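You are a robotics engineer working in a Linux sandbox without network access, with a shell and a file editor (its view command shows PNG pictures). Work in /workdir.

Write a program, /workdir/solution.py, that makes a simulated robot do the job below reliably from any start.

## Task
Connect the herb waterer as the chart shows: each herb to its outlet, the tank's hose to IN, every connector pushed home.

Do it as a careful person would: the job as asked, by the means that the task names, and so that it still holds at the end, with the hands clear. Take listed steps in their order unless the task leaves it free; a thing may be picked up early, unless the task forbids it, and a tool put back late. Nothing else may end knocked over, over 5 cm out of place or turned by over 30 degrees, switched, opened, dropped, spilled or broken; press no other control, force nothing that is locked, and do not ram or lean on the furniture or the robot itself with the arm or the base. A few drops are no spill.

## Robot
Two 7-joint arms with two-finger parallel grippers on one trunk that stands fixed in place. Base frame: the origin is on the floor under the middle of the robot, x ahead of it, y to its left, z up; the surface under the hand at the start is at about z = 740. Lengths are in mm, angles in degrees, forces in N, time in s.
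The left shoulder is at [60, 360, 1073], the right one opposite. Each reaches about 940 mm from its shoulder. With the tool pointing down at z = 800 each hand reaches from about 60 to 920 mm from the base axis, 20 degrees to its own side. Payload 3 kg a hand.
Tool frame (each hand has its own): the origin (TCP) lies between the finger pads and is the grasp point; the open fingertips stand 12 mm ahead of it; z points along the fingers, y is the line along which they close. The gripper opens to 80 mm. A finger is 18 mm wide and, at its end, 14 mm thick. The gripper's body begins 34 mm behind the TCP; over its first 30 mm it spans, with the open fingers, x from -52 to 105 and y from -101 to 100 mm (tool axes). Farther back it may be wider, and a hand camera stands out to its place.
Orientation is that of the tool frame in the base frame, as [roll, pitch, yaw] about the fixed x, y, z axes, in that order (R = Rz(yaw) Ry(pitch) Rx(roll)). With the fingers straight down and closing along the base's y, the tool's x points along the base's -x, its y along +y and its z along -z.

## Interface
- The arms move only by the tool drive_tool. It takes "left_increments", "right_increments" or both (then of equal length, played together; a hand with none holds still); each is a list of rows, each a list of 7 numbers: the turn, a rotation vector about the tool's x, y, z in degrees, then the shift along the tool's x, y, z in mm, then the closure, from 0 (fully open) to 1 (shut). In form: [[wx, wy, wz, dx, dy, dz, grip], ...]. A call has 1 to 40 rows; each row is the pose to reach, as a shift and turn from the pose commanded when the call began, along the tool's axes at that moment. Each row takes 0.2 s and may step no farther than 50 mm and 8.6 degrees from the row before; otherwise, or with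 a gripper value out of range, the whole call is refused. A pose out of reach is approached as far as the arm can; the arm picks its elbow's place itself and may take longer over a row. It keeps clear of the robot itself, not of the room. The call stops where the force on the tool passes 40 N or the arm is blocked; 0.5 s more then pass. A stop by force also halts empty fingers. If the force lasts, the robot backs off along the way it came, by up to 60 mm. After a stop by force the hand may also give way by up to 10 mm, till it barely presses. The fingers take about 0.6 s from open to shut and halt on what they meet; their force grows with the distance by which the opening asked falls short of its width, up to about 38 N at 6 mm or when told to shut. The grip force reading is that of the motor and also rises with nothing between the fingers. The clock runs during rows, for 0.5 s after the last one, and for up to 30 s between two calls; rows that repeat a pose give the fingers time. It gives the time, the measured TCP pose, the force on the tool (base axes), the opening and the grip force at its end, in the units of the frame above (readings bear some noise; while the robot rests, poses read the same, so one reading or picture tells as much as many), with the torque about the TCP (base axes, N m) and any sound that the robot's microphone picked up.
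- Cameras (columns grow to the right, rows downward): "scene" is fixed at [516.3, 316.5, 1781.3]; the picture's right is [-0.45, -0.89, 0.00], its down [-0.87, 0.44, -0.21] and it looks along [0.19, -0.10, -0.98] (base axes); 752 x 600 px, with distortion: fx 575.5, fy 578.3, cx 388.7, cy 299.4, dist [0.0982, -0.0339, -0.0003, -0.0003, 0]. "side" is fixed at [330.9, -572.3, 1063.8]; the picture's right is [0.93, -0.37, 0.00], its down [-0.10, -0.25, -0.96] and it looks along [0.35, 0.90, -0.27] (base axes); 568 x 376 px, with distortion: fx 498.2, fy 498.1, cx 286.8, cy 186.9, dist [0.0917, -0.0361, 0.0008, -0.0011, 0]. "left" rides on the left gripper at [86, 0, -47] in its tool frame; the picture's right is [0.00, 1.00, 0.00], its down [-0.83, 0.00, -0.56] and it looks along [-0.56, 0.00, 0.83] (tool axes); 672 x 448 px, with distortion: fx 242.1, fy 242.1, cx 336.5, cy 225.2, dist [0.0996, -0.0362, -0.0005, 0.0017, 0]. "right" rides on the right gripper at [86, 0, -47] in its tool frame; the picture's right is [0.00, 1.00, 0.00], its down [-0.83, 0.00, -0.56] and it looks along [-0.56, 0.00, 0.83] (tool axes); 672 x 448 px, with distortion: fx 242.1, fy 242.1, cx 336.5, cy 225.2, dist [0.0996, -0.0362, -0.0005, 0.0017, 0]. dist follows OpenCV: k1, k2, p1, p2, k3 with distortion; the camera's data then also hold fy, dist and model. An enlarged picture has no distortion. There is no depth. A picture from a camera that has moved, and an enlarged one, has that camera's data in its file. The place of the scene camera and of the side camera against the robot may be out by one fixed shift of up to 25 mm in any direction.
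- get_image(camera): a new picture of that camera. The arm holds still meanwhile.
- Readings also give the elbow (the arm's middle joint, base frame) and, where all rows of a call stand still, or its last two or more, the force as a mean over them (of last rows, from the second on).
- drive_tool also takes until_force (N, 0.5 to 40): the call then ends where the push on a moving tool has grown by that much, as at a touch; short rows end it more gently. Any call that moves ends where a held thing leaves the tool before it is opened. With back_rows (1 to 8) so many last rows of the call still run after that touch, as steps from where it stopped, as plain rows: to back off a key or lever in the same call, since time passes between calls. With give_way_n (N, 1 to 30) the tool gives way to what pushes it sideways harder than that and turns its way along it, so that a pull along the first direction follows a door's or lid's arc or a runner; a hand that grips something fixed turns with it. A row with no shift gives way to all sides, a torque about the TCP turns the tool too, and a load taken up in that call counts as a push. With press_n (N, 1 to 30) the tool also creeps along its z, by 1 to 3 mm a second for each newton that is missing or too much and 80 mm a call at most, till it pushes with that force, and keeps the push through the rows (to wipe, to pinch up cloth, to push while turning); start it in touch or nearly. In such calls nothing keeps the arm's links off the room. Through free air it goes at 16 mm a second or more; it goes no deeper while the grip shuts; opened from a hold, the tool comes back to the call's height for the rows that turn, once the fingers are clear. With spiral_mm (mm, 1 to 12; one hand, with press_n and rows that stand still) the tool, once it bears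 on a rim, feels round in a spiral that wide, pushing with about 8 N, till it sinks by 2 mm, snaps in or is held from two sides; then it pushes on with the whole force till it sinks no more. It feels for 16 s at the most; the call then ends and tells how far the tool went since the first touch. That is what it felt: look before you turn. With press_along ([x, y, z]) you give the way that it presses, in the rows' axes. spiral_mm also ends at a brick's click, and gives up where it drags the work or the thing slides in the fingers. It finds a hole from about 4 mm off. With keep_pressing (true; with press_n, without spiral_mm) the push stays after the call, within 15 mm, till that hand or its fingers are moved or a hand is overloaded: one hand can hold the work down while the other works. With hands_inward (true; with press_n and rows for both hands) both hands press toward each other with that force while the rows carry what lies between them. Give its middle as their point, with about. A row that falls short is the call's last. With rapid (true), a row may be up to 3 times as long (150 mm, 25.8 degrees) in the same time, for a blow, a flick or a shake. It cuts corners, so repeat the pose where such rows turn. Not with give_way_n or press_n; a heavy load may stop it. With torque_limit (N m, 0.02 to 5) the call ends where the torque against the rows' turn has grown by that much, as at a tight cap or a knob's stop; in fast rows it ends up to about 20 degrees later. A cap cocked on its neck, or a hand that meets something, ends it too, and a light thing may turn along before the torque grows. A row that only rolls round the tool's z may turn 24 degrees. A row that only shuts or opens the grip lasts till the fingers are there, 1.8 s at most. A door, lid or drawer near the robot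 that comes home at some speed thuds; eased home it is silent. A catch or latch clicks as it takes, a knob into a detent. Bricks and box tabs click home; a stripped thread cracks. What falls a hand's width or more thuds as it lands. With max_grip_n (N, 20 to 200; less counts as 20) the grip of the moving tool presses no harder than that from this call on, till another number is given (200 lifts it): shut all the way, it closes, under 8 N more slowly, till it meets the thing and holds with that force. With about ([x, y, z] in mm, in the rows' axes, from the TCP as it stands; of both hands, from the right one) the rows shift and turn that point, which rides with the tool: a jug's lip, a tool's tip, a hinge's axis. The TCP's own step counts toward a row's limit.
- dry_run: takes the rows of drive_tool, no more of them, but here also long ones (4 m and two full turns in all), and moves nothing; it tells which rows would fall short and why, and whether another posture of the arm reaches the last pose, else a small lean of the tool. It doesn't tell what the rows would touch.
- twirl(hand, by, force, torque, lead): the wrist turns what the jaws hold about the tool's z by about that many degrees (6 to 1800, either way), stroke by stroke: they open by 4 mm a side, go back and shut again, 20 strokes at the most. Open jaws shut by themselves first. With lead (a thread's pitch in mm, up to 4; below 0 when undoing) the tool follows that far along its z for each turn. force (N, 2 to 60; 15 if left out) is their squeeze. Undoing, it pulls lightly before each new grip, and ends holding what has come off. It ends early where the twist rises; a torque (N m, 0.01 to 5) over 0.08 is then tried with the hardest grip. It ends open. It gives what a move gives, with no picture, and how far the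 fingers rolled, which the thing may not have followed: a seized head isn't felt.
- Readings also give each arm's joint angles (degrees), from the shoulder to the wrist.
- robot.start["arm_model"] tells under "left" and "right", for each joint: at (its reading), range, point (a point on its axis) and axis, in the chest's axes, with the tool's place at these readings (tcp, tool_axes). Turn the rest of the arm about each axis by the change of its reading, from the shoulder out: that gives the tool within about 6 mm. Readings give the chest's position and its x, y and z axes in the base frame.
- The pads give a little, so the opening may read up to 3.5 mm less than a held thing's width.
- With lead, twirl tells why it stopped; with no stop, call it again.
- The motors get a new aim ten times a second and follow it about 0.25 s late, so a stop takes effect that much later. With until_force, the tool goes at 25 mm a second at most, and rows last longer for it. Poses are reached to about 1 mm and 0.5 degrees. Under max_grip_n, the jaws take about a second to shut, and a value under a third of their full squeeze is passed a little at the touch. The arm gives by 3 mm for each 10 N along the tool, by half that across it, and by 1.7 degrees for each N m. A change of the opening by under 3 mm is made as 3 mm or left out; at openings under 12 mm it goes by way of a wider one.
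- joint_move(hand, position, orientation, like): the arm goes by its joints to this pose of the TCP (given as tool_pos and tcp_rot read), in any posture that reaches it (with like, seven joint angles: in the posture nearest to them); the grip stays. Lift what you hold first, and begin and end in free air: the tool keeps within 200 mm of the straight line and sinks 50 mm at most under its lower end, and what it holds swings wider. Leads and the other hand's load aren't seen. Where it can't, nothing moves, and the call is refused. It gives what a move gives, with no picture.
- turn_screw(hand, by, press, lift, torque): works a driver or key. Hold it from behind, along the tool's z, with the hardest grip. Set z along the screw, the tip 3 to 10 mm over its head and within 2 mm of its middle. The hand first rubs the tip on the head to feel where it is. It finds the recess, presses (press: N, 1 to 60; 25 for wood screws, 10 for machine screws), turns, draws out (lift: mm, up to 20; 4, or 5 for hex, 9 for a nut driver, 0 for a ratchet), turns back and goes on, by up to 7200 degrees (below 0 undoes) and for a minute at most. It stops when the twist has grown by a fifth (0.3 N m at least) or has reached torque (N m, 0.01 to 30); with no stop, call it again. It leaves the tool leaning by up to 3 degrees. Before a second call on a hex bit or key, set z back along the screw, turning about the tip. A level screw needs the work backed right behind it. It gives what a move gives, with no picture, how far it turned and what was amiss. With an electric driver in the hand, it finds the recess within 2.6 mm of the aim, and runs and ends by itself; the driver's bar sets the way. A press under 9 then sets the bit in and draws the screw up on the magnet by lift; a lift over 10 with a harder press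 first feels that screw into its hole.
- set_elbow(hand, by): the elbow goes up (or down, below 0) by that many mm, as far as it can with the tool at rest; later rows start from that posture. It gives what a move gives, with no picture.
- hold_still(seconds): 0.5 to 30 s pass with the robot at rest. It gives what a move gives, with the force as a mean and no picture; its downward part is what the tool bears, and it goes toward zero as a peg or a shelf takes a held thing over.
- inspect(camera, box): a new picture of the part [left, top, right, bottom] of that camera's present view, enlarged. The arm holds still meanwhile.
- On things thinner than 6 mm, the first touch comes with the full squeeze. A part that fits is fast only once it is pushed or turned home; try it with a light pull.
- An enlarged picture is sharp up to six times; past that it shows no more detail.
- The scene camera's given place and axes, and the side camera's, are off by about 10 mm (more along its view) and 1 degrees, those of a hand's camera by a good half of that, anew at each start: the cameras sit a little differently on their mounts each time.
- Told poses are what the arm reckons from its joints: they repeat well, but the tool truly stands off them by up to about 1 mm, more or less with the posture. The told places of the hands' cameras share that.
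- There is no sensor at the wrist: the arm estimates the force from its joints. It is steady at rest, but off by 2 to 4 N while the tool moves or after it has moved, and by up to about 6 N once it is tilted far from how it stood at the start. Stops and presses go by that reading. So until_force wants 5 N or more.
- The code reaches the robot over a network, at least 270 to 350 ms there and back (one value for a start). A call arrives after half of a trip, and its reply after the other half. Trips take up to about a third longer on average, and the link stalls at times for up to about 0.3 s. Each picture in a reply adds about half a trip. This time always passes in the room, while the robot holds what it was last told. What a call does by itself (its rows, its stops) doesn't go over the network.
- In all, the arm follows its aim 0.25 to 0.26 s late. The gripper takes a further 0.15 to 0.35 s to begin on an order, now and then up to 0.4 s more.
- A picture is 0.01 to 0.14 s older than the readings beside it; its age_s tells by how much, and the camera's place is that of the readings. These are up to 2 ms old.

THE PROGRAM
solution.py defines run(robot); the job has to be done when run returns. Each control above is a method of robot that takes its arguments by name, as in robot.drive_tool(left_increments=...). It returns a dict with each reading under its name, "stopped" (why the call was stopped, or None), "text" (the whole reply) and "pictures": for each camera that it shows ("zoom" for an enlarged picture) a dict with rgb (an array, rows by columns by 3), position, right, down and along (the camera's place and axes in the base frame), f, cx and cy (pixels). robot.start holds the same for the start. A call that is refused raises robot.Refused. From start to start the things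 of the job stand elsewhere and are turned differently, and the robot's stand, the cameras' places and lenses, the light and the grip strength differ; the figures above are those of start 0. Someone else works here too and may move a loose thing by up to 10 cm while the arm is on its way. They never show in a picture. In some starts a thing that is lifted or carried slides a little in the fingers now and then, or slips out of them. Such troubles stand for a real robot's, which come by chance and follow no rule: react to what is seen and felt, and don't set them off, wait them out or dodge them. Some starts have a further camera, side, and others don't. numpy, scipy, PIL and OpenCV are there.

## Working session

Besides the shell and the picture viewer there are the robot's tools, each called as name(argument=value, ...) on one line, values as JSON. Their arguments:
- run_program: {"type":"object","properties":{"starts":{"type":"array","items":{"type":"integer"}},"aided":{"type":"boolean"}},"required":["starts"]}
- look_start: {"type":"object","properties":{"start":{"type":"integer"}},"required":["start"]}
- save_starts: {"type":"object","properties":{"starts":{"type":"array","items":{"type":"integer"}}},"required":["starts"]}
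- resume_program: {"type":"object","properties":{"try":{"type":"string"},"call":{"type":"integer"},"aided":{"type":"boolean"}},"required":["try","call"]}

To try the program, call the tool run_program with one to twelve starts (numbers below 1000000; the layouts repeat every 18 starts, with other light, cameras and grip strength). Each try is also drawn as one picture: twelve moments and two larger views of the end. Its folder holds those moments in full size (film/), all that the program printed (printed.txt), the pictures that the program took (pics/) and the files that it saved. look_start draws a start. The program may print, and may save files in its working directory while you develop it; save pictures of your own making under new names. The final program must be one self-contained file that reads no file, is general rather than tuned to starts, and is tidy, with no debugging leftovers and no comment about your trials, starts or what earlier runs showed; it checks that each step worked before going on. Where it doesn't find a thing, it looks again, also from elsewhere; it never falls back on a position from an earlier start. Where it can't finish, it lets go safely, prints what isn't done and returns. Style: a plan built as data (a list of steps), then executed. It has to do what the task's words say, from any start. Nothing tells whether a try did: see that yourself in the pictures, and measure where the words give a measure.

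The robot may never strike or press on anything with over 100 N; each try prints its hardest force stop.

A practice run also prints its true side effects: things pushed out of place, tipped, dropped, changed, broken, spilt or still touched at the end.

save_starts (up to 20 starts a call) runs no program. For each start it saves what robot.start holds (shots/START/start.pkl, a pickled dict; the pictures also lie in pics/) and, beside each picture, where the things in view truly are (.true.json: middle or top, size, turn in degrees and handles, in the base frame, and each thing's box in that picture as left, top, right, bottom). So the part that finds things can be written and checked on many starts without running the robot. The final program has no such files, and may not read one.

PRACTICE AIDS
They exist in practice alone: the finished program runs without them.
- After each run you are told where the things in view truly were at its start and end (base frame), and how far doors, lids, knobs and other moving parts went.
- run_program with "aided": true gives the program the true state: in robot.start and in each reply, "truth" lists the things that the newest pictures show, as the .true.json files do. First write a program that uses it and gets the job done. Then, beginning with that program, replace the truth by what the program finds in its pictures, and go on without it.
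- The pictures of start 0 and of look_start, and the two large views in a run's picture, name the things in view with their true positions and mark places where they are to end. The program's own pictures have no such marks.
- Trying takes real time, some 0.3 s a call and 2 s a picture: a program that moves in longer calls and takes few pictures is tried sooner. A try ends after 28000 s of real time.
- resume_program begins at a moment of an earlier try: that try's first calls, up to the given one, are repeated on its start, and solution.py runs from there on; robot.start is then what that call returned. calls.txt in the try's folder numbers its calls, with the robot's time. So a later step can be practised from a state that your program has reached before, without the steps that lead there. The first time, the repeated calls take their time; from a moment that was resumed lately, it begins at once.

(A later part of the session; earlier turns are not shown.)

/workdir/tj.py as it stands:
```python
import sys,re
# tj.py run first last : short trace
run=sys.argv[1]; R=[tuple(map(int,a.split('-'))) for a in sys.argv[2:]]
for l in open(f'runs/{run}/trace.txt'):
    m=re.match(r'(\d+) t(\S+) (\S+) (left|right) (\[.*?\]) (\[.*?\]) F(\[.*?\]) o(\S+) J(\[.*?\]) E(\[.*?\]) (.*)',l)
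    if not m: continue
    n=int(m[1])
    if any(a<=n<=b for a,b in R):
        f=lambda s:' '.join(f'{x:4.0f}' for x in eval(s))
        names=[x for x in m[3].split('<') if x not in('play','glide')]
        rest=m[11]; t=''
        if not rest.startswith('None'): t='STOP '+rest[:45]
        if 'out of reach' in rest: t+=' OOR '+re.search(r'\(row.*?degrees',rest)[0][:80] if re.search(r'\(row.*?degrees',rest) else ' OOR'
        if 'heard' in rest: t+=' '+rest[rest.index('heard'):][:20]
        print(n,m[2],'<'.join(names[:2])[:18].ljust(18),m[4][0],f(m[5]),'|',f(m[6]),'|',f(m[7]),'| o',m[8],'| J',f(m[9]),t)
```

View /workdir/tmp/a.png

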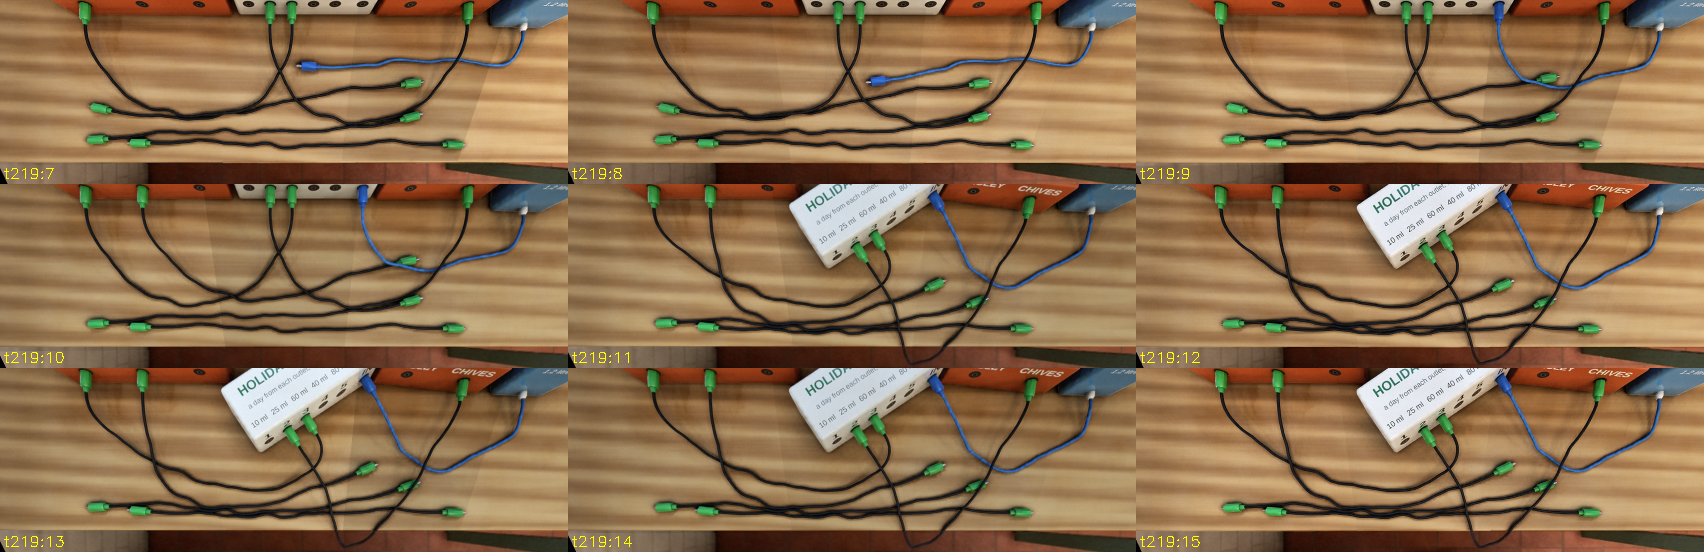

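```bash
cd /workdir && ls && python tj.py 040_start219 292-326
```

```text
build.sh
dev.py
ed.py
ev.sh
ex.py
ex0.py
exh.py
exlib.py
fs.py
geo.py
keep
kin.py
lg.py
mm.py
mont.py
names.py
ok.py
pc.py
pe.py
pe2.py
pics
runs
shots
solution.py
src
start0
sv.py
sv2.py
t1.py
t10.py
t11.py
t12.py
t2.py
t3.py
t4.py
t5.py
t6.py
t7.py
t8.py
t9.py
tj.py
tmp
v1.py
292 566.0 gap_at<seat        l  624  285  876 |  180   10  180 |    0   -1    0 | o 22.1 | J    6   18    2  131   -5   22   12 
294 569.1 swing<fly          l  505   26 1171 |  180   -8 -180 |   -0   -0    3 | o 22.1 | J   27    3    9   99    4   85   35 
300 577.2 swing<fly          l  542  -98  910 |  180   12  100 |   -3    0    2 | o 22.1 | J   39   27    4  109    9   35  -44 
301 578.9 move<fly           l  542  -97  850 | -180   12  101 |   -2   -1    3 | o 28.1 | J   37   34    6  109   10   29  -46 
302 581.1 move<settle        l  542  -98  773 |  180   12  100 |   -1   -0    3 | o 28.1 | J   37   43    6  106    9   22  -46 
303 583.1 take<relay         l  542  -98  755 | -180   12  101 |   -3   -1    0 | o 28.1 | J   38   45    6  105    9   21  -46 
304 584.9 set_opening<take   l  542  -98  755 | -180   12  101 |   -2   -1    1 | o 4.0 | J   38   45    6  105    9   21  -46 
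305 586.3 tow<relay          l  542  -97  765 | -180   12  101 |   -2    0   -0 | o 4.0 | J   38   44    6  106    9   21  -46 
306 591.0 tow<relay          l  484  -25  765 | -180   12  101 |   -1   -1   -0 | o 4.0 | J   32   34   10  126   10   11  -50 
307 592.7 relay<move_aside   l  484  -25  757 |  180   12  101 |   -0   -1    2 | o 4.0 | J   32   36   10  126   11   10  -50 
308 594.6 set_opening<let_go l  484  -25  758 |  180   12  101 |    1   -1    2 | o 21.4 | J   32   36   10  126   11   10  -50 
309 597.2 let_go<relay       l  484  -24  860 |  180   12  101 |    2    0   -1 | o 21.1 | J   33   21    9  130   12   21  -49 
310 598.9 rise<fly           l  486  -25  909 |  179   12  101 |    6   -3   -4 | o 20.8 | J   32   14    9  130   11   26  -47 
311 601.9 swing<fly          l  505   26 1171 | -180   -8 -180 |   -1   -1    0 | o 21.8 | J   34    3    1   99    4   84   34 
317 611.0 swing<park         l  349  430 1080 | -180   -0  180 |   -0   -1    2 | o 21.8 | J  -14  -48    0  159    0   69  -14 
318 613.9 swing<fly          r  637 -178  910 | -180   20  180 |   -1   -1    2 | o 22.1 | J    8   18    8  128  -27   18   41 
319 615.7 move<fly           r  637 -176  825 | -180   20 -180 |   -1   -1    1 | o 0.0 | J   15   29   -1  125  -36    8   50 
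320 617.5 push_box_back<look r  653 -177  785 |  180   33  180 |   -2   -1   -0 | o 0.0 | J   48   45  -37  123  -39  -17   68 
321 622.3 shift<push         r  660 -177  784 | -180   32  179 |   -5   -3    0 | o 0.0 | J   45   45  -34  122  -40  -14   68 STOP stopped in row 20 (right hand): the force on 
322 626.6 shift<push         r  661 -178  785 | -180   32  179 |   -8   -3    5 | o 0.0 | J   44   44  -33  121  -40  -13   68 STOP stopped in row 17 (right hand): the force on 
323 630.9 shift<push         r  661 -177  785 | -180   32  179 |   -8   -4    5 | o 0.0 | J   43   44  -32  121  -40  -12   67 STOP stopped in row 17 (right hand): the force on 
324 632.5 push_box_back<look r  642 -178  794 | -180   25  179 |   -1   -1   -0 | o 0.0 | J   30   35  -17  124  -42   -2   61 
325 635.0 rise<fly           r  642 -178  911 | -180   25  179 |   -1   -2    1 | o 0.0 | J   18   18   -3  129  -34   12   48 
326 637.8 swing<fly          r  506   28 1170 | -180   -8  180 |   -1   -0    0 | o 0.0 | J   32    9    8   91    4   86   40 
```

```bash
cd /workdir && wc -l src/*.py && cat src/p1_base.py src/p2_row.py
```

```text
    21 src/dev_head.py
    84 src/dev_tail.py
   352 src/p1_base.py
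   175 src/p2_row.py
    96 src/p3_chart.py
   159 src/p4_conn.py
   119 src/p5_survey.py
   181 src/p5_trace.py
   745 src/p6_skills.py
   238 src/p7_plan.py
  2170 total
"""Connects the herb waterer as its chart shows.

The hand cameras find the sockets and are calibrated on them, and the chart is
read against the labels over the sockets. That gives the plan: one step for
each connector. Every step surveys the table, traces the tubes, takes a
connector, pushes it home and checks that it sits.

Lengths are in mm, angles in degrees, forces in N.
"""
from contextlib import suppress
from dataclasses import dataclass, replace
from functools import cache
from itertools import combinations, islice, product

import cv2
import numpy as np
from scipy import ndimage
from scipy.optimize import least_squares, linear_sum_assignment
from scipy.spatial.transform import Rotation

# The robot.
SHOULDER = {"left": np.array([60.0, 360.0, 1073.0]), "right": np.array([60.0, -360.0, 1073.0])}
SIDE = {"left": 1.0, "right": -1.0}
CAMERA_IN_TOOL = np.array([86.0, 0.0, -47.0])
FULL_OPENING = 80.0
WRIST_LENGTH, WRIST_OFFSET = 207.0, 88.0
WRIST_MIDDLE, WRIST_RANGE = -32.0, 168.0
LONGEST_STRETCH, FARTHEST_ACROSS = 710.0, 260.0
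NOMINAL_TABLE = 740.0

# The equipment.
SOCKET_COUNT = 11
SOCKET_HEIGHT = 40.0
SOCKET_RADIUS = 10.0

UP = np.array([0.0, 0.0, 1.0])


class Trouble(Exception):
    """An action did not work out; the message tells what was seen or felt."""


def unit(vector):
    return vector / np.linalg.norm(vector, axis=-1, keepdims=True)


def wrap(angle):
    return (angle + 180.0) % 360.0 - 180.0


def heading(yaw, pitch=0.0):
    """The unit vector with this bearing and this rise."""
    yaw, pitch = np.radians([yaw, pitch])
    return np.array([np.cos(yaw) * np.cos(pitch), np.sin(yaw) * np.cos(pitch), np.sin(pitch)])


def bearing(vector):
    return float(np.degrees(np.arctan2(vector[1], vector[0])))


def ring(radius, count=32):
    angles = np.linspace(0, 2 * np.pi, count, endpoint=False)
    return radius * np.column_stack([np.cos(angles), np.sin(angles)])


def disc_kernel(radius):
    size = 2 * int(round(radius)) + 1
    return cv2.getStructuringElement(cv2.MORPH_ELLIPSE, (size, size))


def sample(image, pixels):
    """The image's values at fractional (column, row) places."""
    return ndimage.map_coordinates(image, [pixels[..., 1], pixels[..., 0]], order=1, mode="nearest")


# ---------------------------------------------------------------- pictures

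@dataclass
class View:
    """A picture with its camera; the rows of `axes` are its right, down and along."""
    rgb: np.ndarray
    position: np.ndarray
    axes: np.ndarray
    focal: np.ndarray
    centre: np.ndarray
    distortion: np.ndarray

    @classmethod
    def of(cls, picture):
        axes = np.array([picture["right"], picture["down"], picture["along"]], float)
        return cls(np.asarray(picture["rgb"]), np.array(picture["position"], float),
                   Rotation.from_matrix(axes).as_matrix(),
                   np.array([picture["f"], picture.get("fy", picture["f"])], float),
                   np.array([picture["cx"], picture["cy"]], float),
                   np.array(picture.get("dist", np.zeros(5)), float))

    @property
    def size(self):
        return np.array(self.rgb.shape[1::-1])

    def remounted(self, mount):
        """The view with its camera shifted by mount[:3] and turned by mount[3:], in its own axes."""
        turn = Rotation.from_rotvec(mount[3:], degrees=True).as_matrix()
        return replace(self, position=self.position + mount[:3] @ self.axes, axes=turn.T @ self.axes)

    def project(self, points):
        """The pixels of points; those behind or far beside the camera land outside the picture."""
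        local = (np.asarray(points, float) - self.position) @ self.axes.T
        x, y = np.moveaxis(local[..., :2] / np.maximum(local[..., 2:], 1.0), -1, 0)
        k1, k2, p1, p2, k3 = self.distortion
        r2 = np.minimum(x * x + y * y, 2.6)
        gain = 1 + r2 * (k1 + r2 * (k2 + r2 * k3))
        bent = np.stack([x * gain + 2 * p1 * x * y + p2 * (r2 + 2 * x * x),
                         y * gain + 2 * p2 * x * y + p1 * (r2 + 2 * y * y)], -1)
        return np.where(local[..., 2:] > 1.0, bent * self.focal + self.centre, -1e4)

    def rays(self, pixels):
        flat = ((np.asarray(pixels, float) - self.centre) / self.focal).reshape(-1, 1, 2)
        flat = cv2.undistortPoints(flat, np.eye(3), self.distortion).reshape(-1, 2)
        rays = unit(np.column_stack([flat, np.ones(len(flat))]) @ self.axes)
        return rays.reshape(np.shape(pixels)[:-1] + (3,))

    def on_plane(self, pixels, point, normal=UP):
        rays = self.rays(pixels)
        return self.position + rays * ((point - self.position) @ normal / (rays @ normal))[..., None]

    def shows(self, points, margin=0.0):
        pixels = self.project(points)
        return np.all((pixels >= margin) & (pixels <= self.size - 1 - margin), axis=-1)

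    def scale_at(self, point):
        """Pixels per mm at a point."""
        return self.focal[0] / ((point - self.position) @ self.axes[2])

    def resample(self, grid):
        """The picture's colours at a grid of points."""
        pixels = self.project(grid).astype(np.float32)
        return cv2.remap(self.rgb, pixels[..., 0], pixels[..., 1], cv2.INTER_LINEAR)


def plane_grid(origin, right, down, width, height, step):
    """The points of an image that lies in a plane, with `origin` at its top left."""
    across, along = np.arange(0, width, step), np.arange(0, height, step)
    return origin + across[None, :, None] * right + along[:, None, None] * down


def mosaic(views, grid):
    """The colours at a grid of points, each from the last view that shows it, and where any does."""
    image = np.zeros(grid.shape, np.uint8)
    seen = np.zeros(grid.shape[:2], bool)
    for view in views:
        shown = view.shows(grid, 1.0)
        image[shown] = view.resample(grid)[shown]
        seen |= shown
    return image, seen


# -------------------------------------------------------------------- arms

@dataclass
class Pose:
    """A place of the tool. With all angles 0 the fingers point down and the camera looks along x;
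    tilt swings the fingers the way that the camera looks, and roll leans the hand sideways."""
    position: np.ndarray
    yaw: float = 0.0
    tilt: float = 0.0
    roll: float = 0.0

    @property
    def angles(self):
        return np.array([self.yaw, self.tilt, self.roll])

    @property
    def axes(self):
        turn = Rotation.from_euler("ZXY", [self.yaw, self.roll, -self.tilt], degrees=True)
        return turn.as_matrix() @ np.diag([-1.0, 1.0, -1.0])

    def shifted(self, by):
        return replace(self, position=self.position + by)

    def at_height(self, z):
        return self.shifted((z - self.position[2]) * UP)

    def toward(self, other, part):
        return Pose(self.position + part * (other.position - self.position),
                    *(self.angles + part * (other.angles - self.angles)))

    def to_base(self, points):
        return self.position + np.asarray(points) @ self.axes.T

    def to_tool(self, points):
        return (np.asarray(points) - self.position) @ self.axes


class Link:
    """The robot and its latest readings."""

    def __init__(self, robot):
        self.robot = robot
        self.readings = dict(robot.start)

    def call(self, control, **arguments):
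        try:
            reply = getattr(self.robot, control)(**arguments)
        except self.robot.Refused as refusal:
            raise Trouble(f"the robot refused {control}: {refusal}") from refusal
        self.readings.update(reply)
        return reply


class Arm:
    """One arm with its gripper and its camera."""

    def __init__(self, link, name):
        self.link, self.name = link, name
        self.side = SIDE[name]
        self.asked_opening = self.opening
        self.mount = np.zeros(6)
        self.last_yaw = 0.0
        self.first_pose, self.first_view = self.pose, View.of(link.readings["pictures"][name])

    @property
    def pose(self):
        axes = Rotation.from_euler("xyz", self.reading("tcp_rot"), degrees=True).as_matrix()
        yaw, roll, lean = Rotation.from_matrix(axes @ np.diag([-1.0, 1.0, -1.0])).as_euler("ZXY", degrees=True)
        return Pose(self.reading("tool_pos"), self.last_yaw + wrap(yaw - self.last_yaw), -lean, roll)

    @property
    def opening(self):
        return float(self.reading("opening"))

    @property
    def force(self):
        return self.reading("force")

    def reading(self, what):
        return np.array(self.link.readings[f"{self.name}_{what}"], float)

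    def play(self, poses, **options):
        """Drives through poses, one a row, and tells why it stopped early, if it did."""
        for first in range(0, len(poses), 40):
            start, rows = self.pose, []
            for pose in poses[first:first + 40]:
                turn = Rotation.from_matrix(start.axes.T @ pose.axes).as_rotvec(degrees=True)
                row = [*turn, *start.to_tool(pose.position), np.clip(1 - self.asked_opening / FULL_OPENING, 0, 1)]
                rows.append([float(value) for value in row])
            reply = self.link.call("drive_tool", **{f"{self.name}_increments": rows}, **options)
            self.last_yaw = min(poses[first:first + 40],
                                key=lambda pose: abs(wrap(pose.yaw - self.pose.yaw))).yaw
            if reply["stopped"]:
                return reply["stopped"]
        return None

    def glide(self, *waypoints, speed=200.0, **options):
        """Goes through waypoints, easing in and out, and tells why it stopped early, if it did."""
        path = [self.pose, *waypoints]
        rows_for = [max(np.linalg.norm(b.position - a.position) / (0.2 * speed),
                        np.linalg.norm(b.angles - a.angles) / 7.0, 1e-3) for a, b in zip(path, path[1:])]
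        marks = np.concatenate([[0.0], np.cumsum(rows_for)])
        pace = np.ones(int(np.ceil(marks[-1])) + 1)
        pace[[0, -1]] = 0.5
        poses = []
        for mark in np.cumsum(pace) / pace.sum() * marks[-1]:
            leg = min(np.searchsorted(marks, mark) - 1, len(rows_for) - 1)
            poses.append(path[leg].toward(path[leg + 1], (mark - marks[leg]) / rows_for[leg]))
        return self.play(poses + poses[-1:], **options)

    def move(self, *waypoints, speed=200.0, **options):
        """Glides through free air and makes sure of having arrived."""
        stopped = self.glide(*waypoints, speed=speed, **options)
        if stopped:
            raise Trouble(f"the {self.name} hand was stopped: {stopped}")
        if not self.is_at(waypoints[-1], 3.0):
            self.glide(waypoints[-1], speed=speed / 2, **options)
        if not self.is_at(waypoints[-1], 5.0):
            raise Trouble(f"the {self.name} hand does not reach {np.round(waypoints[-1].position)}")

    def swing(self, pose, flipped=False):
        """Goes to a pose in free air by the joints, as nearly in the plain posture with the elbow up as may be,
        or with the wrist flipped over, which lets a near hand lean far back. Where they find no way, they
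        go to a place over the pose, and the rest of the way is straight."""
        aim, turn = self.aim_and_turn(pose)
        pose = replace(pose, yaw=aim + self.side * turn)
        posture = [40.0, 0.0, 110.0, 160.0, 0.0, turn - 170] if flipped else [10.0, 0.0, 120.0, 0.0, 45.0, turn]
        for higher in (0.0, 60.0):
            with suppress(Trouble):
                self.link.call("joint_move", hand=self.name, position=(pose.position + higher * UP).tolist(),
                               orientation=Rotation.from_matrix(pose.axes).as_euler("xyz", degrees=True).tolist(),
                               like=[-self.side * aim, *posture])
                self.last_yaw = pose.yaw
                break
            note("swing refused", higher)
        if not self.is_at(pose, 5.0):
            self.move(pose)

    def settle(self, pose, **options):
        """Moves to a pose and takes out what error is left."""
        self.move(pose, speed=80.0, **options)
        if not self.is_at(pose, 0.4):
            self.play([pose] * 3)

    def is_at(self, pose, tolerance):
        now = self.pose
        return (np.linalg.norm(now.position - pose.position) < tolerance
                and np.linalg.norm(now.angles - pose.angles) < max(tolerance, 1.0))

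    def set_opening(self, opening):
        self.asked_opening = opening
        self.play([self.pose] * 3)

    def shift(self, steps, **options):
        """Shifts the tool from where it was last told to be, which under load is not where it is."""
        axes, closure = self.pose.axes, np.clip(1 - self.asked_opening / FULL_OPENING, 0, 1)
        rows = [[0.0, 0.0, 0.0, *map(float, step @ axes), float(closure)] for step in steps]
        return self.link.call("drive_tool", **{f"{self.name}_increments": rows}, **options)["stopped"]

    def aim_and_turn(self, pose):
        """The arm's bearing and the wrist's turn for a pose."""
        aim = bearing(pose.to_base([0.0, 0.0, -WRIST_LENGTH]) - SHOULDER[self.name])
        return aim, float(wrap(self.side * (pose.yaw - aim) - WRIST_MIDDLE) + WRIST_MIDDLE)

    def posture_for(self, pose):
        """The pose with its yaw in the wrist's range, or None if this arm does not reach it."""
        wrist = pose.to_base([0.0, 0.0, -WRIST_LENGTH]) - SHOULDER[self.name]
        lengthwise = wrist @ pose.axes[:, 2]
        stretch = np.hypot(np.sqrt(wrist @ wrist - lengthwise ** 2) - WRIST_OFFSET, lengthwise)
        aim, turn = self.aim_and_turn(pose)
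        if (abs(turn - WRIST_MIDDLE) > WRIST_RANGE or stretch > LONGEST_STRETCH
                or self.side * pose.position[1] < -FARTHEST_ACROSS):
            return None
        return replace(pose, yaw=aim + self.side * turn)

    def strain(self, pose):
        """How awkward a pose is for this arm: its distance, and more near the end of the wrist's turn."""
        return np.linalg.norm(pose.position - SHOULDER[self.name]) + 10 * max(self.aim_and_turn(pose)[1] - 100, 0)

    def corrected(self, picture):
        """A picture of this hand's camera, placed by the tool's reading and the calibrated mount."""
        view = View.of(picture)
        return replace(view, position=self.pose.to_base(CAMERA_IN_TOOL)).remounted(self.mount)

    def look(self):
        return self.corrected(self.link.call("get_image", camera=self.name)["pictures"][self.name])

    def look_at(self, point, zoom):
        """An enlarged picture round a point."""
        turn = self.pose.axes @ self.first_pose.axes.T
        full = replace(self.first_view, position=self.pose.to_base(CAMERA_IN_TOOL), axes=self.first_view.axes @ turn.T)
        half = full.size / zoom / 2
        middle = np.clip(full.remounted(self.mount).project(point), half, full.size - half)
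        box = [int(round(value)) for value in (*(middle - half), *(middle + half))]
        return self.corrected(self.link.call("inspect", camera=self.name, box=box)["pictures"]["zoom"])


# ----------------------------------------------------------------- sockets

@dataclass
class Row:
    """The sockets, from left to right, and the line of the front. A batten behind the pots and the
    waterer keeps them from standing behind that line, but they may stand out from it."""
    sockets: np.ndarray

    def __post_init__(self):
        behind = min(((self.sockets - a) @ unit(np.cross(a - b, UP)) for a, b in combinations(self.sockets, 2)),
                     key=lambda behind: np.abs(behind).sum() + 10 * np.maximum(behind - 1.5, 0).sum())
        in_line = self.sockets[np.abs(behind) < 2.5]
        along = np.linalg.svd((in_line - in_line.mean(axis=0))[:, :2], full_matrices=False)[2][0]
        self.left = np.append(along, 0.0) * np.sign(along[1])
        self.inward = np.cross(self.left, UP)
        self.middle = in_line.mean(axis=0) + (self.sockets.mean(axis=0) - in_line.mean(axis=0)) @ self.left * self.left
        self.yaw = bearing(self.inward)
        self.table = float(np.median(self.sockets[:, 2])) - SOCKET_HEIGHT

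    def point(self, out, along, height):
        """The point so far out from the front, left of the row's middle and over the table."""
        foot = np.append(self.middle[:2], self.table)
        return foot - out * self.inward + along * self.left + height * UP

    def measure(self, points):
        """The inverse of `point`."""
        return (np.asarray(points) - self.point(0, 0, 0)) @ np.array([-self.inward, self.left, UP]).T

    def front_at(self, along):
        """How far out the front really stands here: the boxes need not be quite in line."""
        outs, alongs, _ = self.measure(self.sockets[::-1]).T
        return np.interp(along, alongs, outs)


def spot_sockets(view, table):
    """Rough places of the dark discs that stand upright at the sockets' height."""
    value = cv2.GaussianBlur(view.rgb.max(axis=2), (0, 0), 0.7)
    surround = cv2.morphologyEx(value, cv2.MORPH_CLOSE, disc_kernel(view.focal[0] / 25))
    contours, _ = cv2.findContours((value < 0.55 * surround).astype(np.uint8), cv2.RETR_LIST, cv2.CHAIN_APPROX_NONE)
    level = (table + SOCKET_HEIGHT) * UP
    found = []
    for contour in contours:
        pixels = contour[:, 0].astype(float)
        if len(pixels) < 16 or view.rays(pixels)[:, 2].max() > -0.2:
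            continue
        middle, (short, long), _ = cv2.fitEllipse(contour)
        if not abs(cv2.contourArea(contour) / max(np.pi * short * long / 4, 1.0) - 1) < 0.08:
            continue
        place = view.on_plane(np.array(middle), level)
        rim = view.on_plane(pixels, place, heading(0.0))
        radii = np.linalg.norm(rim - place, axis=1)
        if 7.5 < radii.mean() < 11.5 and radii.std() < 1.8:
            found.append(place)
    return found


def socket_chain(points):
    """Of these points those along the best-filled line across the robot's front, merged, left to right."""
    merged = []
    for point in points:
        if all(np.linalg.norm(point - other) > 20 for other in merged):
            merged.append(point)
    merged, most, chain = np.array(merged).reshape(-1, 3), 0, np.zeros((0, 3))
    for a, b in product(merged, merged):
        if b[1] - a[1] > max(100.0, 1.5 * abs(b[0] - a[0])):
            aside = np.abs((merged - a) @ np.cross(unit(b - a), UP))
            if np.sum(aside < 6) > most:
                most, chain = np.sum(aside < 6), merged[aside < 110]
    chain = chain[np.argsort(-chain[:, 1])]
    return max(np.split(chain, np.flatnonzero(np.diff(chain[:, 1]) < -220) + 1), key=len)


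def match_box(sockets, free, discs):
    """The places of a box's sockets that bring its free ones onto the discs seen, by the least move."""
    def cost(places):
        misses = np.linalg.norm(places[free, None] - discs, axis=2).min(axis=1, initial=10.0)
        return misses.sum() + 0.15 * np.linalg.norm(places - sockets, axis=1).mean()

    turns = [Rotation.from_euler("z", turn, degrees=True) for turn in np.arange(-20, 20.1, 0.5)]
    return min([sockets, *(turn.apply(sockets - sockets[index]) + disc
                           for index, disc, turn in product(free, discs, turns))], key=cost)


def measure_socket(view, row, guess, search=14.0, least_rim=0.85):
    """The middle of the socket near `guess`, on the plane of the front, or None if it is not in plain sight."""
    if not view.shows(guess, 8.0) or unit(guess - view.position) @ row.inward < 0.4:
        return None
    reach, step = SOCKET_RADIUS + 4.0, 0.5
    half = reach + search
    grid = plane_grid(guess + half * (row.left + UP), -row.left, -UP, 2 * half + step, 2 * half + step, step)
    patch = view.resample(grid).max(axis=2).astype(np.float32)
    offsets = np.arange(-reach, reach + step / 2, step)
    template = (np.hypot(*np.meshgrid(offsets, offsets)) > SOCKET_RADIUS).astype(np.float32)
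    _, match, _, (column, line) = cv2.minMaxLoc(cv2.matchTemplate(patch, template, cv2.TM_CCOEFF_NORMED))
    if match < 0.55:
        return None
    middle = grid[line + len(offsets) // 2, column + len(offsets) // 2]
    value = view.rgb.max(axis=2).astype(np.float32)
    spokes = ring(1.0, 48)
    radii = np.arange(6.5, 13.45, 0.1)
    for _ in range(2):
        points = middle + radii[None, :, None] * (spokes @ [row.left, UP])[:, None]
        profiles = sample(value, view.project(points))
        inner, outer = profiles[:, :12].mean(axis=1), profiles[:, -12:].mean(axis=1)
        rise = np.maximum(outer - inner, 1.0)
        edges = radii[-1] + 0.05 - 0.1 * np.clip((profiles - inner[:, None]) / rise[:, None], 0, 1).sum(axis=1)
        good = (rise > 0.6 * np.percentile(rise, 70)) & view.shows(points[:, -1])
        terms = np.column_stack([np.ones(len(spokes)), spokes])
        for limit in (1.0, 0.6):
            if good.mean() < least_rim:
                return None
            circle = np.linalg.lstsq(terms[good], edges[good], rcond=None)[0]
            good &= np.abs(terms @ circle - edges) < limit
        middle = middle + circle[1:] @ [row.left, UP]
    return middle if good.mean() >= least_rim and abs(circle[0] - SOCKET_RADIUS) < 1.5 else None


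def adjust_bundle(row, views):
    """Fits the sockets' places and the cameras' mounts to the views, a list for each hand. Gives None
    if the views are too few or do not agree."""
    hands = list(views)
    mounts, sockets = np.zeros((len(hands), 6)), row.sockets
    for _ in range(3):
        row, sightings = Row(sockets), []
        for hand, mount in enumerate(mounts):
            for view in views[hands[hand]]:
                mounted = view.remounted(mount)
                found = [(index, measure_socket(mounted, row, socket)) for index, socket in enumerate(sockets)]
                found = [(index, place) for index, place in found if place is not None]
                if found:
                    indices, places = zip(*found)
                    sightings.append((hand, view, list(indices), unit(np.array(places) - mounted.position) @ mounted.axes.T))

        def errors(values, start=sockets, sightings=sightings):
            trial_mounts, trial = values[:mounts.size].reshape(-1, 6), values[mounts.size:].reshape(-1, 3)
            misses = [0.01 * (trial - start).ravel(), (trial_mounts * [0.02, 0.02, 0.02, 0.2, 0.2, 0.2]).ravel()]
            for hand, view, indices, rays in sightings:
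                mounted = view.remounted(trial_mounts[hand])
                misses.append(np.cross((trial[indices] - mounted.position) @ mounted.axes.T, rays).ravel())
            return np.concatenate(misses)

        fit = least_squares(errors, np.concatenate([mounts.ravel(), sockets.ravel()]), loss="soft_l1", f_scale=0.5)
        mounts, sockets = fit.x[:mounts.size].reshape(-1, 6), fit.x[mounts.size:].reshape(-1, 3)
    counts = np.bincount([index for sighting in sightings for index in sighting[2]], minlength=len(sockets))
    fewest_views = min(sum(sighting[0] == hand for sighting in sightings) for hand in range(len(hands)))
    if counts.min() < 2 or fewest_views < 5 or np.sqrt(np.mean(fit.fun ** 2)) > 1.0:
        return None
    return Row(sockets), dict(zip(hands, mounts))


def follow_box(row, box, free, views):
    """The places of a box's sockets, after it may have slid a little, from views of the free ones."""
    sockets = row.sockets[box]
    rays = []
    for view, index in product(views, free):
        place = measure_socket(view, row, row.sockets[index], least_rim=0.65)
        if place is not None:
            rays.append((box.index(index), view.position, unit(place - view.position)))
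    if not rays:
        raise Trouble("the socket is not in sight")
    middle = sockets.mean(axis=0)

    def moved(change):
        return Rotation.from_euler("z", change[3], degrees=True).apply(sockets - middle) + middle + change[:3]

    def misses(change):
        return np.concatenate([np.cross(moved(change)[index] - eye, ray) for index, eye, ray in rays]
                              + [change * [0.05, 0.02, 0.05, 0.1]])

    change = least_squares(misses, np.zeros(4), loss="soft_l1", f_scale=0.5).x
    if abs(change[2]) > 4.0:
        raise Trouble("the sockets are not at their height")
    return moved(change)
```

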